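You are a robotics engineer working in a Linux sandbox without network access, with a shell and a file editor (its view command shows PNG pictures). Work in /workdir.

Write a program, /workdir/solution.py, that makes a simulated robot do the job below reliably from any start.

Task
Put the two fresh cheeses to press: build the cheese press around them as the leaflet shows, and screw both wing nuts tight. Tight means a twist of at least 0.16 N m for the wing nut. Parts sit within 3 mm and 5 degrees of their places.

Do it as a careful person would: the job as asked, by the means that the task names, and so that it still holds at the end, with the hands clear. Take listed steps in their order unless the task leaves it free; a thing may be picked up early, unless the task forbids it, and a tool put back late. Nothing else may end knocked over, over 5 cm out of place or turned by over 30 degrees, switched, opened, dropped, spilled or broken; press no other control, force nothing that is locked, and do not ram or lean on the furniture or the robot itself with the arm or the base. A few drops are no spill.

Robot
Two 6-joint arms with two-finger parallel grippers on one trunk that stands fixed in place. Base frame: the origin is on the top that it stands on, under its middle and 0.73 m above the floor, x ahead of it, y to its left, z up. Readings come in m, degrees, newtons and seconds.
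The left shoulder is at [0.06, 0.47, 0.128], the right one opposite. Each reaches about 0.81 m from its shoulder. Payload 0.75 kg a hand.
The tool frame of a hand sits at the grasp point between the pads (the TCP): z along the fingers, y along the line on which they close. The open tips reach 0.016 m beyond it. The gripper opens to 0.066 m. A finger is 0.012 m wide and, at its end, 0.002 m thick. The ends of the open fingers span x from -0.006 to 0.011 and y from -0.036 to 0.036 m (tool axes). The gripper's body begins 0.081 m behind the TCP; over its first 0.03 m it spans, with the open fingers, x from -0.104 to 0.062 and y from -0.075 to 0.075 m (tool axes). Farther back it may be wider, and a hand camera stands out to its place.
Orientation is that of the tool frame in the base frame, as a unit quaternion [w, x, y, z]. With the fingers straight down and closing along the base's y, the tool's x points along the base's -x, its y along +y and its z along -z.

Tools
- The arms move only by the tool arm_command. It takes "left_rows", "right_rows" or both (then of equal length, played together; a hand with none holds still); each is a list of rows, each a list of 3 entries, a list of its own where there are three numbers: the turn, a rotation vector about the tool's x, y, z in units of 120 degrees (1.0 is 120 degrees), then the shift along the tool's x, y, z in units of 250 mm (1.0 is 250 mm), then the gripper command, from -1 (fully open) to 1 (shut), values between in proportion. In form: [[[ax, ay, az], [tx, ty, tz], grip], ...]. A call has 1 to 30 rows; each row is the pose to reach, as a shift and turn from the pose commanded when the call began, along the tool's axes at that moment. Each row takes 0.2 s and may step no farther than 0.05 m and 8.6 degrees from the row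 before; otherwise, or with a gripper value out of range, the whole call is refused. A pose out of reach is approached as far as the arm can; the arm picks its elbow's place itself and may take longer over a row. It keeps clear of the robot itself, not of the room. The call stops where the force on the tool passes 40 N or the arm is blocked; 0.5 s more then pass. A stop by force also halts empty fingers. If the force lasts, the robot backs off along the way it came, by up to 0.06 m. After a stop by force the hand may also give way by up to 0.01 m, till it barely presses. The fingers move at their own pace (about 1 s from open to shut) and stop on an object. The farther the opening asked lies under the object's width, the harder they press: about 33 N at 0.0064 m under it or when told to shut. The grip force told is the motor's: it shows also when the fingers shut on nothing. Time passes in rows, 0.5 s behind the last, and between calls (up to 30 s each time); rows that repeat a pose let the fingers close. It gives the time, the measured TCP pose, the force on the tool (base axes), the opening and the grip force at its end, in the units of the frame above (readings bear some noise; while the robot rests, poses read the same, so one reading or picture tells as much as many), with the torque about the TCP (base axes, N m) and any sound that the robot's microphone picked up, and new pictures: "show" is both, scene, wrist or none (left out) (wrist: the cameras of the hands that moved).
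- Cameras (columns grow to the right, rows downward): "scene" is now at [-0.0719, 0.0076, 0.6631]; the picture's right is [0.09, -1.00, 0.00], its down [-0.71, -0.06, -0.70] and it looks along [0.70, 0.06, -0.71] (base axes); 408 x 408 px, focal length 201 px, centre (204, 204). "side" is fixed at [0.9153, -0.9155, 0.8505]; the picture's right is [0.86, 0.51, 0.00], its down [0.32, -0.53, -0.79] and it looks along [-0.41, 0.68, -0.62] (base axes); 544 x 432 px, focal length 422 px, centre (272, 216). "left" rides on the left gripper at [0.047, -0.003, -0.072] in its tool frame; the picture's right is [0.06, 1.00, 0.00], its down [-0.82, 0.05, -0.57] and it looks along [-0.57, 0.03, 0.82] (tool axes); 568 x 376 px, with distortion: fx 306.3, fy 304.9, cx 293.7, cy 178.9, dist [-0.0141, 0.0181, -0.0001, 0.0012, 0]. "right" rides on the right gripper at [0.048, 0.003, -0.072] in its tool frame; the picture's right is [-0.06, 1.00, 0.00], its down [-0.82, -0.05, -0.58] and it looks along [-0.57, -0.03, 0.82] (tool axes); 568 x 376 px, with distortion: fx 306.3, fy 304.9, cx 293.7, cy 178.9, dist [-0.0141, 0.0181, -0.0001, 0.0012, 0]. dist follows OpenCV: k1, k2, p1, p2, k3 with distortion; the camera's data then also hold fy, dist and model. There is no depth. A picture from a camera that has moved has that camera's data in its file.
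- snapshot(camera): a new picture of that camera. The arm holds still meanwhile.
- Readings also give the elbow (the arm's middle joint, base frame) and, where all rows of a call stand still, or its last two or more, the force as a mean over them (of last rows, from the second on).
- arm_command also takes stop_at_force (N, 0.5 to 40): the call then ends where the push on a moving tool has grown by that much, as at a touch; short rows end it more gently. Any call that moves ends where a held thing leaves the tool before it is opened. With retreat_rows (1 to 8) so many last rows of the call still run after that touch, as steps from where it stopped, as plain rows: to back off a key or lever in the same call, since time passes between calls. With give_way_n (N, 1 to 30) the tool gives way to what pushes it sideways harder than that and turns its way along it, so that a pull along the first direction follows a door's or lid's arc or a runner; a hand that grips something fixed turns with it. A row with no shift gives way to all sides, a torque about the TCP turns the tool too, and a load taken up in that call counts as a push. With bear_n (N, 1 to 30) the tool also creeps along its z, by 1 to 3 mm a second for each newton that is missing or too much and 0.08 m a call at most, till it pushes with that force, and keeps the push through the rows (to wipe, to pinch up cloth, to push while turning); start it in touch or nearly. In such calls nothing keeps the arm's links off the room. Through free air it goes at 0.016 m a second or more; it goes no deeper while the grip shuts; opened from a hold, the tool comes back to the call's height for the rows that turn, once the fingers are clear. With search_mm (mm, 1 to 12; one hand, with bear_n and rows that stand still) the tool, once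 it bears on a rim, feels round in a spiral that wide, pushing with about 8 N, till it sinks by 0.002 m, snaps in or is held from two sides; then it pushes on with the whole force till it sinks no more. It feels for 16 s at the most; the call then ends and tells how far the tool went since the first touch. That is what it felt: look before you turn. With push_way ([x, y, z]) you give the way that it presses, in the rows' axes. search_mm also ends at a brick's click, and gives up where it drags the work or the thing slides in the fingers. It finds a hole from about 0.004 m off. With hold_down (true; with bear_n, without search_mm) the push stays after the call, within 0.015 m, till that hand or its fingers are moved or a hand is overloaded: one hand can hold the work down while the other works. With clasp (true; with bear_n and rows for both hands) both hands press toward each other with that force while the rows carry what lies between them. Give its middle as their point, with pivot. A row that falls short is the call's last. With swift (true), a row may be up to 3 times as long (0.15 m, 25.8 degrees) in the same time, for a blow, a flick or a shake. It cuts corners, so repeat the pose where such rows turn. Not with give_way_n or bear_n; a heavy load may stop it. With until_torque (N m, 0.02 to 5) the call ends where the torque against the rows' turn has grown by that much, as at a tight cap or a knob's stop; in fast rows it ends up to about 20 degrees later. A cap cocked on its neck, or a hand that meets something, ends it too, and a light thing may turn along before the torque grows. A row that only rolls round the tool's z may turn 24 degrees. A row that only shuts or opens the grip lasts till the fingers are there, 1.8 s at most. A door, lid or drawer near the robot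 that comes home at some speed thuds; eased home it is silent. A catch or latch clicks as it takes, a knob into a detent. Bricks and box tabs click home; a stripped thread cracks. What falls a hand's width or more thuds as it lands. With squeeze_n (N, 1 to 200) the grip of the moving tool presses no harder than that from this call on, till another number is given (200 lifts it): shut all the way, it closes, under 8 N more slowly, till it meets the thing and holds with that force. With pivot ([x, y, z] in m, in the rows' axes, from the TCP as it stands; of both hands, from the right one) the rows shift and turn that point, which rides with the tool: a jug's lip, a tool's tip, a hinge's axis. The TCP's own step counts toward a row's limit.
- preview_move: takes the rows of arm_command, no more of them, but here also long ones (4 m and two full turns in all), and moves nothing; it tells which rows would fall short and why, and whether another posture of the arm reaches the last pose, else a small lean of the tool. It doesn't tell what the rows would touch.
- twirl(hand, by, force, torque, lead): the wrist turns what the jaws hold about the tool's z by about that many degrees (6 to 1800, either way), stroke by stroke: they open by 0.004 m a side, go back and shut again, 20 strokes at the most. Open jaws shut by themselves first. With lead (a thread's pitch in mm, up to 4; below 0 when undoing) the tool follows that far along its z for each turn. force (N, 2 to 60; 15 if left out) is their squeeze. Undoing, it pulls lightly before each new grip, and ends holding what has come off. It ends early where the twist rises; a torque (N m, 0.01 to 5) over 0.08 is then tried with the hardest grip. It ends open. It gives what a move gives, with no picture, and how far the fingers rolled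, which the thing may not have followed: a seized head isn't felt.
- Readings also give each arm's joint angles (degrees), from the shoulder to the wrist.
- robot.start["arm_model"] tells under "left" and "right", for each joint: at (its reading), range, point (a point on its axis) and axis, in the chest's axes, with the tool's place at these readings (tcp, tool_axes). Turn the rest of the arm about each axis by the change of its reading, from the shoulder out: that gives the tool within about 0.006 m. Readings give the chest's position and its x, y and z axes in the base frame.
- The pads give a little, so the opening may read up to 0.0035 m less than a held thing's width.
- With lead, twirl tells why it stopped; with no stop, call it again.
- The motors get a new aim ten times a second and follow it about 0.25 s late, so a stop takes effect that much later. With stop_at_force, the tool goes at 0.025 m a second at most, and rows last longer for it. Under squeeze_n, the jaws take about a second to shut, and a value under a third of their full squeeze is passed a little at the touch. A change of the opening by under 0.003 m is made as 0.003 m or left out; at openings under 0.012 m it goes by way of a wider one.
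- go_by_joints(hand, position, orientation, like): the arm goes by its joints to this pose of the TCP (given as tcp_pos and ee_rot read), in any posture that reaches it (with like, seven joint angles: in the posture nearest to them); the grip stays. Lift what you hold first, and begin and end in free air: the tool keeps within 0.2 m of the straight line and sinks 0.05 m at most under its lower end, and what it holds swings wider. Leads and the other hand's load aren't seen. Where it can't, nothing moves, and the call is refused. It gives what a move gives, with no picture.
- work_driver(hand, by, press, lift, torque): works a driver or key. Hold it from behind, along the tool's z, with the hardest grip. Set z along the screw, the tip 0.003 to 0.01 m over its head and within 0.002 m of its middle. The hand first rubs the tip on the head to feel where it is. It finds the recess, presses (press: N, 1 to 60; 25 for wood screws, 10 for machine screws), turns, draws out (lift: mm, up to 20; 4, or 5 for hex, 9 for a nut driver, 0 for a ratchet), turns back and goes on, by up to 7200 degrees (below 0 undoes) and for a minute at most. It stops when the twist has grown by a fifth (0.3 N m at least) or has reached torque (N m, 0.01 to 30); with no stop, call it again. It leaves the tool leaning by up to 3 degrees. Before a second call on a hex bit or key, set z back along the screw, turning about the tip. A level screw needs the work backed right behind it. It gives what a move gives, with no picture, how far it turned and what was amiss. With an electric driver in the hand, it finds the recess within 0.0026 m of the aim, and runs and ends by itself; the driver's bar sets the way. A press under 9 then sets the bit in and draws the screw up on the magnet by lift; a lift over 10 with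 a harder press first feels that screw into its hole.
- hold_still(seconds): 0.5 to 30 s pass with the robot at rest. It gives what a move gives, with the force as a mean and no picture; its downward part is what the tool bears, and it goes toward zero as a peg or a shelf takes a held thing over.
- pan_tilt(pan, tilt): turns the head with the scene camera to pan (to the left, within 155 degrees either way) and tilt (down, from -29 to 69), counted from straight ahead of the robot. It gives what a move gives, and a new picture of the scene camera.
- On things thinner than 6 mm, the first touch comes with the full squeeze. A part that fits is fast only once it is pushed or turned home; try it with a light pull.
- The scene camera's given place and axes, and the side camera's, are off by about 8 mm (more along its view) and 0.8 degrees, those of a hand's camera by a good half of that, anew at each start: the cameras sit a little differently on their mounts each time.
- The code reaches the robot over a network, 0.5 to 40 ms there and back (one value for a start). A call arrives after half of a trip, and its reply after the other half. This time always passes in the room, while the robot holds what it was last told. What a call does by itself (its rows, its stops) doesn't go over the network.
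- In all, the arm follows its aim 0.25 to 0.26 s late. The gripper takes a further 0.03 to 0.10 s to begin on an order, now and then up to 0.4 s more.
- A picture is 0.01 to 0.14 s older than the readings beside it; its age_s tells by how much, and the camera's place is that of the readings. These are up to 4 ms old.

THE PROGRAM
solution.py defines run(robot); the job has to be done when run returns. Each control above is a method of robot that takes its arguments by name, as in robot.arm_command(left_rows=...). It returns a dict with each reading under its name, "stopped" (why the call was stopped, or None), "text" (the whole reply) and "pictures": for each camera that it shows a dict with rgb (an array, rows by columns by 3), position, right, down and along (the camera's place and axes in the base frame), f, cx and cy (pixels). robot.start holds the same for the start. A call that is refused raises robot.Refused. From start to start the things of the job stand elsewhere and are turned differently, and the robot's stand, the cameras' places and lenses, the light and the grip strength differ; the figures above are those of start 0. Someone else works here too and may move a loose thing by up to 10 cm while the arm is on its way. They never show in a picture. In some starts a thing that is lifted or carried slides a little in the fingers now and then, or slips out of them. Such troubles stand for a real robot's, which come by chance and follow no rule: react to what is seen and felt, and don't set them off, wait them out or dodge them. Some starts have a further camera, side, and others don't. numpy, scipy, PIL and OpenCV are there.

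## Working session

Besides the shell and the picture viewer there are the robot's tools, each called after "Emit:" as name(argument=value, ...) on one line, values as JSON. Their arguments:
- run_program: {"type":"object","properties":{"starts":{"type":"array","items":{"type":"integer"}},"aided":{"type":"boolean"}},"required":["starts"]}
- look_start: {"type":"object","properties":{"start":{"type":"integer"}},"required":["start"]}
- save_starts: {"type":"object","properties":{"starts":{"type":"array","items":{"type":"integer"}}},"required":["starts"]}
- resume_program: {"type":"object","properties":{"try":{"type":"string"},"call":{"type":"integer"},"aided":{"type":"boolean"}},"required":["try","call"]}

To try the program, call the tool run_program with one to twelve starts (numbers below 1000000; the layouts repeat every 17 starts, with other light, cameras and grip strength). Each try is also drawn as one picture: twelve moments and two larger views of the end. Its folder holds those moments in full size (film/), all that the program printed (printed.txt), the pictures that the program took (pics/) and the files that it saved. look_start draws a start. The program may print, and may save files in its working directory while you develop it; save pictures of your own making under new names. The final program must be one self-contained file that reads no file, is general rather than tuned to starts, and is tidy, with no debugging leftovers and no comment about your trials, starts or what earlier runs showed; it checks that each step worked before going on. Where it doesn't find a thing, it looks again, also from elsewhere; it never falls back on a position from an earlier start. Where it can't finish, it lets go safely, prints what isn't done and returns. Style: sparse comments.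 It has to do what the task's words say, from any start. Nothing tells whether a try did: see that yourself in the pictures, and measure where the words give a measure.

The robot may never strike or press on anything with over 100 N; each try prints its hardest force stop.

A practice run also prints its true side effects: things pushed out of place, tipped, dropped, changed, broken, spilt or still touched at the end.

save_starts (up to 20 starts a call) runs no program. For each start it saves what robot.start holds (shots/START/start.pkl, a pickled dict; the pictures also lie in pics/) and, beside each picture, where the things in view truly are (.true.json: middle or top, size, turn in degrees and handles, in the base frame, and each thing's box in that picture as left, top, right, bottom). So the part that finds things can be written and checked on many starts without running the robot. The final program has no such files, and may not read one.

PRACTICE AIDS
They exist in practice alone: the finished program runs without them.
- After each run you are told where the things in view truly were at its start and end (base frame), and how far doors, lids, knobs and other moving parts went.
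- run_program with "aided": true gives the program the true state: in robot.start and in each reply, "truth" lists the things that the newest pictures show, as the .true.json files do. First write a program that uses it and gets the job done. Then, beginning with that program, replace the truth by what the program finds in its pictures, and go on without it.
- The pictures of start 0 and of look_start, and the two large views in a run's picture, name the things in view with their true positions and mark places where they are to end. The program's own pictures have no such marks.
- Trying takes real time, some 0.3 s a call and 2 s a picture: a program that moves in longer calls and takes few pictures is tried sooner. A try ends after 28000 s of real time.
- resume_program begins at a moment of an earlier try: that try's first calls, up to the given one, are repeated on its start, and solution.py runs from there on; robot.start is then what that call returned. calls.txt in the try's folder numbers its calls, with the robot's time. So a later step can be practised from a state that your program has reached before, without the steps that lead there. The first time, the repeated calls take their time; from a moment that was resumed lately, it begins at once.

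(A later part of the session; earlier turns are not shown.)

```bash
cd /workdir/dev; ls; wc -l src/*.py; cat src/a_*.py src/b_*.py src/c_*.py src/d_*.py
```

```text
__pycache__
a.txt
a2.txt
aid.py
b.txt
b2.txt
build.sh
cal
calls.py
cams.pkl
cams2.pkl
carry_old.txt
colours.pkl
dv.py
e1.py
e2.py
e41.py
e42.py
e43.py
e44.py
e45.py
e46.py
e47.py
ed.py
err11.pkl
err7.pkl
err8.pkl
ex.py
final.py
geo.py
geom.pkl
kc.py
kin.py
lg.py
lib.py
lib_new.py
m.png
make.sh
mont.py
moved.py
off.py
p.prof
p_new.txt
p_old.txt
plan.sh
rec.py
rec102.txt
rec103.txt
rec104.txt
rec105.txt
rec106.txt
rec107.txt
rec108.txt
rec109.txt
rec110.txt
rec111.txt
rec112.txt
rec113.txt
rec114.txt
rec115.txt
rec116.txt
rec117.txt
rec118.txt
replay.py
show.py
sides_a.png
sides_b.png
src
src_old1
src_old2
src_old3
src_old4
src_old5
t1.py
t10.py
t11.py
t12.py
t13.py
t14.py
t15.py
t16.py
t17.py
t18.py
t19.py
t2.py
t20.py
t21.py
t22.py
t23.py
t24.py
t25.py
t26.py
t27.py
t28.py
t29.py
t3.py
t30.py
t31.py
t32.py
t33.py
t34.py
t35.py
t36.py
t37.py
t38.py
t39.py
t4.py
t40.py
t41.py
t42.py
t43.py
t44.py
t45.py
t46.py
t47.py
t48.py
t49.py
t5.py
t50.py
t51.py
t52.py
t53.py
t54.py
t55.py
t56.py
t57.py
t58.py
t59.py
t6.py
t60.py
t61.py
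t62.py
t63.py
t64.py
t65.py
t66.py
t67.py
t68.py
t69.py
t7.py
t70.py
t71.py
t72.py
t73.py
t74.py
t75.py
t76.py
t77.py
t78.py
t79.py
t8.py
t80.py
t81.py
t82.py
t83.py
t84.py
t85.py
t86.py
t9.py
tab.py
unused.py
   123 src/a_geom.py
   118 src/b_shapes.py
    87 src/c_kinds.py
   205 src/d_arm.py
   243 src/e_view.py
    92 src/f_belief.py
   177 src/g_motion.py
   144 src/h_look.py
   207 src/h_seek.py
   125 src/i_grip.py
   292 src/i_handle.py
   202 src/j_press.py
    87 src/k_screw.py
   113 src/l_job.py
  2215 total
"""Builds the cheese press around the two cheeses and tightens its wing nuts.

Every part has a small solid model that is fitted to the edges in the hand cameras' pictures.
One Kalman filter holds the poses of the parts together with the errors of both arms and their
cameras, so each picture also calibrates the robot. Lengths are in metres, angles in degrees.
"""
from contextlib import suppress
from itertools import product
from operator import itemgetter

import cv2
import numpy as np
from scipy.linalg import block_diag
from scipy.spatial import ConvexHull
from scipy.spatial.transform import Rotation

MM = 0.001
X, Y, Z = np.eye(3)
first = itemgetter(0)


class Trouble(Exception):
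    """A step did not work."""


class Stuck(Exception):
    """The job cannot be finished."""


class NoWay(Trouble):
    """No path to a posture is free."""


class Lost(Trouble):
    """A part has to be looked for anew."""

    def __init__(self, thing, how="is not where it should be"):
        super().__init__(f"a {thing.kind.name} {how}")
        self.thing = thing


# ---------------------------------------------------------------- geometry

def unit(v):
    return v / (np.linalg.norm(v, axis=-1, keepdims=True) + 1e-12)


def norm(v):
    return float(np.linalg.norm(v))


def turn(rotation):
    return cv2.Rodrigues(np.radians(np.asarray(rotation, float)))[0]


def rotvec(R):
    return Rotation.from_matrix(R).as_rotvec(degrees=True)


def pose(p=(0, 0, 0), R=np.eye(3)):
    T = np.eye(4)
    T[:3, :3], T[:3, 3] = R, p
    return T


def flat(x, y, z=0.0, yaw=0.0):
    return pose((x, y, z), turn(Z * yaw))


def pointing(p, azimuth, lean):
    """A tool pose whose fingers point down and lean towards the azimuth."""
    return pose(p, turn(Z * azimuth) @ turn(Y * (180 - lean)))


def inv(T):
    return pose(-T[:3, :3].T @ T[:3, 3], T[:3, :3].T)


def apply(T, points):
    return np.asarray(points) @ T[:3, :3].T + T[:3, 3]


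def shifted(T, shift):
    return pose(T[:3, 3] + shift, T[:3, :3])


def turned(T, rotation, about):
    R = turn(rotation)
    return pose(about + R @ (T[:3, 3] - about), R @ T[:3, :3])


def nudged(T, step):
    """T after a step of three shifts (mm) and three turns about its own origin."""
    return pose(T[:3, 3] + step[:3] * MM, turn(step[3:]) @ T[:3, :3])


def step_to(A, B):
    return np.r_[(B[:3, 3] - A[:3, 3]) / MM, rotvec(B[:3, :3] @ A[:3, :3].T)]


def between(A, B):
    """Poses along the straight way from A to B."""
    step = step_to(A, B)
    count = int(np.abs(step).max() / 10) + 1
    return [nudged(A, step * k / count) for k in range(1, count + 1)]


def angle(a, b):
    return float(np.degrees(np.arccos(np.clip(unit(a) @ unit(b), -1, 1))))


def heading(v):
    return float(np.degrees(np.arctan2(v[1], v[0])))


def wrap(a, period=360.0):
    return (a + period / 2) % period - period / 2


def turn_onto(a, b):
    return unit(np.cross(a, b)) * angle(a, b)


# ---------------------------------------------------------------- shapes

def ring(r, z, x=0.0, y=0.0, n=32):
    a = np.arange(n) * 2 * np.pi / n
    r = r * (1 + 1 / np.cos(np.pi / n)) / 2
    return np.c_[x + r * np.cos(a), y + r * np.sin(a), np.full(n, z)] * MM


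def lathe(*profile, x=0.0, y=0.0):
    return np.vstack([ring(r, z, x, y) for r, z in profile])


def drum(r, z0, z1, x=0.0, y=0.0):
    return lathe((r, z0), (r, z1), x=x, y=y)


def slab(length, width, z0, z1, corner=0.0):
    dx, dy = length / 2 - corner, width / 2 - corner
    return np.vstack([ring(corner, z, sx * dx, sy * dy, 20)
                      for z in (z0, z1) for sx in (-1, 1) for sy in (-1, 1)])


def mirrored(points, axis):
    return points * (1 - 2 * axis)


class Hull:
    def __init__(self, points):
        hull = ConvexHull(points)
        self.corners = points[hull.vertices]
        self.planes = np.unique(hull.equations.round(6), axis=0)
        face = np.repeat(np.arange(len(hull.simplices)), 3)
        k = np.tile(np.arange(3), len(hull.simplices))
        other = hull.neighbors[face, k]
        n1, n2 = hull.equations[face, :3], hull.equations[other, :3]
        bend = (n1 * n2).sum(1)
        keep = (face < other) & (bend < 0.9999)
        self.a = points[hull.simplices[face, (k + 1) % 3]][keep]
        self.b = points[hull.simplices[face, (k + 2) % 3]][keep]
        self.n1, self.n2, self.sharp = n1[keep], n2[keep], bend[keep] < 0.5
        self.centre = (points.min(0) + points.max(0)) / 2
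        self.radius = np.linalg.norm(points - self.centre, axis=1).max()

    def span(self, eye, rays, grow):
        """The stretch of each ray (0 at the eye, 1 at its end) that lies inside."""
        height = self.planes[:, :3] @ eye + self.planes[:, 3] - grow
        rate = rays @ self.planes[:, :3].T
        t = -height / np.where(np.abs(rate) < 1e-12, 1e-12, rate)
        return np.where(rate < 0, t, 0).max(1), np.where(rate >= 0, t, 1).min(1).clip(max=1)

    def depth(self, points):
        return (points @ self.planes[:, :3].T + self.planes[:, 3]).max(-1)


class Solid(Hull):
    """A convex body of one material, less its convex hollows."""

    def __init__(self, skin, points, *hollows):
        super().__init__(points)
        self.skin, self.hollows = skin, [Hull(h) for h in hollows]
        self.walls = [h.planes[np.abs(h.planes[:, None] - self.planes).max(2).min(1) > 1e-5]
                      for h in self.hollows]

    def distance(self, points):
        return np.max([self.depth(points)] + [-(points @ w[:, :3].T + w[:, 3]).max(-1)
                                              for w in self.walls], axis=0)

    def entry(self, eye, rays):
        """Where along each ray it first meets the body; 1 if it misses."""
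        t0, t1 = self.span(eye, rays, 0)
        for hollow in self.hollows:
            h0, h1 = hollow.span(eye, rays, 0.01 * MM)
            t0 = np.where((h0 <= t0) & (h1 > t0), h1, t0)
        return np.where(t0 < t1, t0, 1)

    def hides(self, eye, points):
        rays = points - eye
        length, centre = np.linalg.norm(rays, axis=1), self.centre - eye
        hidden = centre @ centre - (rays @ centre / length) ** 2 < self.radius ** 2
        near = rays[hidden]
        if not len(near):
            return hidden
        t0, t1 = self.span(eye, near, -0.15 * MM)
        inside = t1 - t0
        for hollow in self.hollows:
            h0, h1 = hollow.span(eye, near, 0.15 * MM)
            inside -= np.clip(np.minimum(t1, h1) - np.maximum(t0, h0), 0, None)
        hidden[hidden] = inside * length[hidden] > 0.1 * MM
        return hidden

    def frame(self, spacing):
        """Points along the sharp edges."""
        points = np.vstack([np.linspace(a, b, int(norm(b - a) / spacing) + 2)
                            for a, b in zip(self.a[self.sharp], self.b[self.sharp])] + [self.corners])
        return points[np.unique(np.rint(points / spacing), axis=0, return_index=True)[1]]

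    def outline(self, eye, spacing):
        """Points on the outline and the sharp edges: place, direction, outward side, is outline."""
        found = []
        for hull in [self] + self.hollows:
            front1 = ((eye - hull.a) * hull.n1).sum(1) > 0
            front2 = ((eye - hull.a) * hull.n2).sum(1) > 0
            if hull is self:
                rim = front1 != front2
                use, side = rim | (hull.sharp & front1), hull.n1 + hull.n2
            else:
                use = hull.sharp & (self.depth(hull.a) > -1e-5) & (self.depth(hull.b) > -1e-5)
                side = -np.where(np.abs(hull.n1[:, 2:]) < 0.5, hull.n1, hull.n2)
                rim = ((eye - hull.a) * side).sum(1) < 0
            a, along = hull.a[use], (hull.b - hull.a)[use]
            ends = np.r_[0, np.cumsum(np.linalg.norm(along, axis=1))]
            at = np.arange(spacing / 2, ends[-1], spacing)
            i = np.searchsorted(ends, at) - 1
            t = (at - ends[i]) / (ends[i + 1] - ends[i])
            found.append((a[i] + along[i] * t[:, None], unit(along[i]), side[use][i], rim[use][i]))
        return [np.concatenate(column) for column in zip(*found)]


# ---------------------------------------------------------------- the parts (sizes in mm)

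class Kind:
    """A sort of part. It looks the same after a turn by `spin` about its z (0: it is round) and,
    if it flips, upside down. It can rest at the given tilts about its x."""

    def __init__(self, name, spin, *solids, flips=False, tilts=(0,)):
        self.name, self.spin, self.solids, self.flips, self.tilts = name, spin, solids, flips, tilts
        self.skin, self.corners = solids[0].skin, np.vstack([solid.corners for solid in solids])
        self.half = np.abs(self.corners).max(0)
        self.radius = np.linalg.norm(self.corners, axis=1).max()
        frame = np.vstack([solid.frame(max(self.radius / 12, 5 * MM)) for solid in solids])
        self.balls = np.c_[frame, np.zeros(len(frame))]

    def distance(self, points):
        return np.min([solid.distance(points) for solid in self.solids], axis=0)

    def resting(self, place, tilt, yaw):
        R = turn(Z * yaw) @ turn(X * tilt)
        return pose(place - Z * (self.corners @ R[2]).min(), R)


def spun(T, step):
    return [T @ flat(0, 0, yaw=yaw) for yaw in range(0, 360, step)]


def likenesses(kind, T):
    """The poses in which a part looks just as it does at T."""
    if not kind.spin:
        T = T @ flat(0, 0, yaw=heading(T[2, :2]))
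    return [S @ pose(R=turn(X * flip)) for S in spun(T, kind.spin or 15)
            for flip in (0, 180)[:1 + kind.flips]]


def likeness(kind, A, B):
    return any(np.allclose(T, B, atol=0.01) for T in likenesses(kind, A))


def tube(skin, outer, inner, height):
    return Solid(skin, drum(outer, -height / 2, height / 2), drum(inner, -height / 2, height / 2))


def wedge(width, *profile):
    return np.array([(x, y, z) for y in (-width / 2, width / 2) for x, z in profile]) * MM


ROD_X, ROD_TOP, DISC_X = 102, 160.5, 39.5
FULL_OPENING, PAD = 0.066, np.array([3, 0, 16.6]) * MM
WING = np.array([(x, y, z) for y in (-1.95, 1.95) for x, z in (
    (7, -8), (12.5, -7), (20, 2), (20, 6), (18, 9), (15, 10.5), (10.5, 8.5), (7, 0))]) * MM
FINGER = np.array([(-1.8, 0.15, 16.6), (8.2, 0.15, 16.6), (-1.8, 1.5, 16.6), (8.2, 1.5, 16.6),
                   (-18.1, 4.55, -30), (23, 4.55, -30), (-12, 20.8, -30), (18, 20.8, -30)]) * MM
KNUCKLE = np.vstack([FINGER[4:], MM * np.array([(x, y, z) for y, z, xs in (
    (6, -50, (-26, 31)), (23, -42, (-22, 27)), (24, -54, (-24, 31)), (6, -78, (-22, 27)),
    (26, -78, (-22, 27))) for x in xs])])

TRAY = Kind("tray", 180, Solid("dark wood", slab(240, 300, -5, 5, 12)))
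BASE = Kind("press base", 180,
            Solid("wood", slab(250, 120, 0, 22), slab(172, 92, 18, 22)),
            *[Solid("steel", drum(r, 22, top, x)) for x in (-ROD_X, ROD_X)
              for r, top in ((3.9, ROD_TOP), (9, 24))])
PAN = Kind("whey pan", 180,
           Solid("steel", slab(170, 90, -9, 9, 10), slab(164, 84, -7, 9, 7)),
           *[Solid(skin, drum(r, -7, -1, x)) for x in (-DISC_X, DISC_X)
             for skin, r in (("steel", 25), ("groove", 21), ("groove", 14))])
HOOP = Kind("hoop", 0, tube("blue", 30, 27.2, 48), flips=True, tilts=(0, 90))
CHEESE = Kind("cheese", 0, Solid("cream", lathe((25.4, -15), (25.4, 12.3), (22.7, 15))), tilts=(0, 90))
SQUEEZED_CHEESE = Kind("cheese", 0, Solid("cream", CHEESE.corners * [1, 0.975, 1]))
FOLLOWER = Kind("follower", 0, Solid("wood", drum(26, -18, -9)), Solid("wood", drum(9, -9, 18)),
                tilts=(0, 122, 180))
BAR = Kind("bar", 180, Solid("wood", slab(240, 30, -9, 9, 6),
                             *[drum(4.5, -9, 9, x) for x in (-ROD_X, ROD_X)]), flips=True, tilts=(0, 90))
SPRING = Kind("spring", 0, tube("red", 9.7, 6.2, 30), flips=True, tilts=(0, 90))
COLLAR = Kind("collar", 0, tube("brass", 12, 4.3, 10), flips=True, tilts=(0, 90))
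NUT = Kind("wing nut", 180, Solid("steel", drum(8, -10.5, 0), drum(4.25, -10.5, 0)),
           Solid("steel", WING), Solid("steel", mirrored(WING, X)), tilts=(0, 90, 180))
PEGS = Kind("pegs", 360, *[Solid("wood", drum(3.5, 5, 13, x, y))
                           for x in (-92, -40, 12) for y in (-120, -68)])
LEAFLET = Kind("leaflet", 360, Solid("steel", wedge(420, (96.5, 0), (96.5, 3), (-53, 265), (-57, 265), (-96.5, 0))))
LEAFLET_FACE = Kind("leaflet's face", 360, Solid("steel", wedge(420, (96.5, 3), (-53, 265), (-55, 264), (94.5, 2))))
UNSEEN = Kind("unseen", 360, Solid("", wedge(720, (350, 0), (130, 270), (75, 270), (75, 0))),
              Solid("", slab(900, 1200, 0, 170) + X * 0.635))
JAW = Kind("jaw", 360, Solid("black", FINGER), Solid("black", KNUCKLE))
PALM = Kind("palm", 360, *[Solid("black", wedge(width, *profile)) for width, profile in (
    (151, ((-20, -70), (20, -70), (20, -98), (-20, -98))),
    (50, ((20, -98), (20, -140), (-80, -142), (-118, -118), (-105, -92))),
    (22, ((20, -80), (20, -95), (50, -90), (63, -80), (50, -66))))])
# ---------------------------------------------------------------- arms

SHOULDERS = {"left": np.array([0.06, 0.47, 0.128]), "right": np.array([0.06, -0.47, 0.128])}
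JOINT_SIGNS = {"left": np.array([-1, 1, 1, -1, 1, -1]), "right": np.ones(6)}
JOINT_LOW = np.array([-100, -95, 28, -160, 12, -165])
JOINT_HIGH = np.array([100, 66, 160, 160, 121, 165])
UPPER_ARM, FOREARM, HAND = np.array([0.05955, 0, 0.3]), 0.3, 0.1997
POST_RADIUS = 0.105  # the robot keeps a hand this far from its shoulder's axis
JOINT_STEP = np.array([0.04, 0.06, 0.08, 0.1, 0.1, 0.15])
# Errors of an arm: its stand (6), its joints after the first (5) and its camera's mount (6).
ARM_DOUBT = np.r_[5, 5, 3, 0.4, 0.4, 0.7, 0.5, 0.5, 2, 2, 2, 5, 3, 8, 0.5, 0.5, 0.5]
ARM_DRIFT = np.r_[[0.2] * 3, [0.01] * 3, [0.02] * 2, [0.06] * 3, [0] * 6]


def balls(radius, xs, ys, zs):
    return np.array([(x, y, z, radius) for x, y, z in product(xs, ys, zs)]) * MM


FINGER_BALLS = np.vstack([balls(r, (3 - x, 3, 3 + x), [y], [z]) for r, x, y, z in (
    (1, 4.5, 1, 15.6), (1.8, 5.5, 2.4, 10), (3, 6.5, 4.2, 3), (4.6, 8.5, 6.6, -7), (6.6, 10.5, 9.8, -19),
    (9, 14, 14, -35), (12, 17, 16, -54))])
PALM_BALLS = np.pad(np.vstack([solid.frame(9 * MM) for solid in PALM.solids]), ((0, 0), (0, 1)))
HAND_BALLS = np.vstack([balls(25, [0], (-20, 20), (-45, -5)), balls(28, [0], (-58, -20, 20, 58), [-84]),
                        balls(36, (-88, -45, -5), [0], [-116]), balls(18, [48], [0], [-80])])
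# From the hand over the wrist to the elbow.
LIMB_RADII = np.array([36, 36, 42, 42, 44, 44, 44, 40, 36, 36, 36, 36, 38, 40, 40]) * MM
UPPER_ARM_BALLS = np.vstack([balls(30, [0.185 * z - 25], (-32, -11, 11, 32), [z]) for z in range(140, 301, 20)]
                            + [balls(32, [60], (-25, 25), [300])])


def moved_balls(T, these):
    return np.c_[apply(T, these[:, :3]), these[:, 3]]


def jaw_poses(tool, opening):
    return [tool @ pose(Y * s * opening / 2, np.diag([1, s, 1])) for s in (-1, 1)]


def links(q):
    """Elbow, wrist and tool pose as seen from the shoulder."""
    R = turn(Z * q[0]) @ turn(Y * q[1])
    elbow = R @ UPPER_ARM
    R = R @ turn(Y * (q[2] - 90))
    wrist = elbow + FOREARM * R[:, 0]
    R = R @ turn(X * q[3]) @ turn(Y * q[4]) @ turn(X * q[5]) @ turn(Y * 90)
    return elbow, wrist, pose(wrist + HAND * R[:, 2], R)


def joints(T):
    """The elbow-up postures for tool poses seen from the shoulder; NaN where there is none."""
    wrist = T[..., :3, 3] - HAND * T[..., :3, 2]
    a, b, c = norm(UPPER_ARM), FOREARM, np.linalg.norm(wrist, axis=-1)
    c = np.where((c > 0.1) & (c < a + b), c, np.nan)
    kink, swing = np.arctan2(UPPER_ARM[0], UPPER_ARM[2]), np.arctan2(wrist[..., 1], wrist[..., 0])
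    lift = np.arccos(wrist[..., 2] / c) - np.arccos((a * a + c * c - b * b) / (2 * a * c)) - kink
    bend = np.pi - np.arccos((a * a + b * b - c * c) / (2 * a * b)) + kink
    ahead = np.multiply.outer(np.cos(swing), X) + np.multiply.outer(np.sin(swing), Y)
    left = np.multiply.outer(np.cos(swing), Y) - np.multiply.outer(np.sin(swing), X)
    level, steep = np.sin(lift + bend)[..., None], np.cos(lift + bend)[..., None]
    W = np.stack([level * ahead + steep * Z, left, level * Z - steep * ahead], -2) @ T[..., :3, :3]
    return np.degrees(np.stack([swing, lift, bend, np.arctan2(W[..., 1, 2], -W[..., 2, 2]),
                                np.arccos(W[..., 0, 2].clip(-1, 1)), np.arctan2(W[..., 0, 1], -W[..., 0, 0])], -1))


def sag(q):
    upper, fore = np.sin(np.radians([q[1] + 11, q[1] + q[2]]))
    return np.array([0, 1.1 * upper + 0.45 * fore, 0.55 * fore, 0, 0, 0])


class Lens:
    """The data of a camera."""

    def __init__(self, picture):
        axes = np.c_[picture["right"], picture["down"], picture["along"]]
        self.pose = pose(picture["position"], Rotation.from_matrix(axes).as_matrix())
        self.focal = np.array([picture["f"], picture.get("fy", picture["f"])])
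        self.centre = np.array([picture["cx"], picture["cy"]]) - 0.5
        self.warp = picture.get("dist", np.zeros(5))
        self.size = np.array(picture["rgb"].shape[1::-1])

    def project(self, points):
        """Pixels of points that are given in the camera's frame."""
        xy = points[..., :2] / np.maximum(points[..., 2:], MM)
        r2 = np.minimum((xy * xy).sum(-1, keepdims=True), 2)
        k1, k2, p1, p2, _ = self.warp
        xy = (xy * (1 + k1 * r2 + k2 * r2 * r2) + 2 * xy.prod(-1, keepdims=True) * [p1, p2]
              + (r2 + 2 * xy * xy) * [p2, p1])
        return xy * self.focal + self.centre


class Arm:
    """One arm: its calibration, and commands that make up for sag and joint friction."""

    def __init__(self, side, start):
        self.side, self.shoulder = side, SHOULDERS[side]
        self.errors = np.zeros(len(ARM_DOUBT))
        self.read(start)
        self.lens = Lens(start["pictures"][side])
        self.mount = inv(self.pose()) @ self.lens.pose
        self.aim, self.way, self.opening = self.q, np.zeros(6), FULL_OPENING
        self.grip = None
        self.table_colour = np.float32([150, 175, 145])
        # Per joint: what sag() misses, and half the width of the friction's dead band.
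        self.lag = np.c_[[0, 0.12, 0, 0, 0.15, 0], [0.26, 0.67, 0.45, 0.17, 0.17, 0.28]]
        self.lag_cov = np.tile(np.diag([0.1, 0.07]) ** 2, (6, 1, 1))

    def read(self, reply):
        """Takes the posture that best agrees with both the joint and the tool readings."""
        q = JOINT_SIGNS[self.side] * np.delete(reply[self.side + "_joint angles"], 2)
        R = Rotation.from_quat(np.roll(reply[self.side + "_ee_rot"], -1)).as_matrix()
        T = links(q)[2]
        noise = np.repeat([0.12, 0.06], 3)
        J = np.array([step_to(T, links(q + dq)[2]) / noise for dq in np.eye(6) * 0.05]).T
        miss = step_to(T, pose(reply[self.side + "_tcp_pos"] - self.shoulder, R)) / noise
        self.q = q + 0.05 * np.linalg.solve(J.T @ J + np.eye(6), J.T @ miss)
        self.width = reply[self.side + "_grip_width"]

    def nudge(self, step):
        self.errors = self.errors + step

    def chain(self):
        return [self]

    def stand(self):
        return nudged(pose(self.shoulder), self.errors[:6])

    def pose(self, q=None):
        return self.stand() @ links((self.q if q is None else q) + np.r_[0, self.errors[6:11]])[2]

    def camera(self, q=None):
        return self.pose(q) @ nudged(self.mount, self.errors[11:])

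    def postures(self, tools):
        q = joints(inv(self.stand()) @ tools)
        return np.where((q > JOINT_LOW) & (q < JOINT_HIGH), q - np.r_[0, self.errors[6:11]], np.nan)

    def solve(self, T):
        q = self.postures(T)
        return None if np.isnan(q).any() else q

    def reach(self, T):
        """The posture for a tool pose, with the tool leant outwards if it has to be."""
        axis = unit(np.cross(T[:3, 3] - self.shoulder, Z))
        for lean in np.arange(0, 8, 0.25) ** 2:
            q = self.solve(turned(T, axis * lean, T[:3, 3]))
            if q is not None:
                return q
        raise Trouble("a place is out of reach")

    def facing(self, point, azimuth, pitch, distance):
        """The tool pose whose camera looks at a point; a pitch of 0 is straight down."""
        T = pointing(point, azimuth, pitch - angle(self.mount[:3, 2], Z))
        return shifted(T, point - apply(T @ self.mount, Z * distance))

    def jaws(self, q):
        return [(JAW, T) for T in jaw_poses(self.pose(q), self.width - 1.5 * MM)]

    def limb(self, q):
        """Balls that cover the arm behind the hand."""
        q = q + np.r_[0, self.errors[6:11]]
        elbow, wrist, tool = links(q)
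        centres = np.vstack([apply(tool, np.outer([-0.145, -0.172], Z)), np.linspace(wrist, elbow, 13)])
        upper = moved_balls(pose(R=turn(Z * q[0]) @ turn(Y * q[1])), UPPER_ARM_BALLS)
        return moved_balls(self.stand(), np.vstack([np.c_[centres, LIMB_RADII], upper]))

    def aims(self, path, rest):
        """The commands that lead the joints through the postures of a path.

        A joint that has to move is aimed past its dead band; one at rest is aimed at its middle.
        """
        aims, last, self.way = [], self.q, np.zeros(6)
        for q in path:
            moves = np.abs(q - last) > JOINT_STEP
            self.way = np.where(moves, np.sign(q - last), self.way)
            last = np.where(moves, q, last)
            middle = q - sag(q) - self.lag[:, 0]
            aims.append(middle + self.way * self.lag[:, 1])
        return aims + aims[-1:] + [middle] * int(rest)

    def rows(self, aims):
        """The rows for these aims; an aim that is too far for one row is followed late."""
        origin, rows = inv(links(self.aim)[2]), [np.zeros(6)]
        for aim in aims:
            for share in np.arange(1, 0, -0.05):
                q = self.aim + share * (aim - self.aim)
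                row = step_to(np.eye(4), origin @ links(q)[2])
                step = np.abs(row - rows[-1])
                if norm(step[:3]) < 49 and norm(step[3:]) < (8.5 if step[:5].max() > 1e-6 else 23.5):
                    break
            self.aim, rows = q, rows + [row]
        grip = float(np.clip(1 - 2 * self.opening / FULL_OPENING, -1, 1))
        return [[(row[3:] / 120).tolist(), (row[:3] / 250).tolist(), grip] for row in rows[1:]]

    def learn_lag(self, before, goal):
        """Learns from where a move through free air has left the joints."""
        travel = min(norm(self.q - before), 30)
        self.lag_cov = self.lag_cov + np.diag([5e-5 + 1e-4 * travel, 1e-5 * travel])
        for j in np.flatnonzero(self.way):
            h = np.array([1, -self.way[j]])
            spread = self.lag_cov[j] @ h
            gain = spread / (h @ spread + 0.13 ** 2)
            self.lag[j] += gain * np.clip(self.q[j] - goal[j], -0.4, 0.4)
            self.lag_cov[j] -= np.outer(gain, spread)
```

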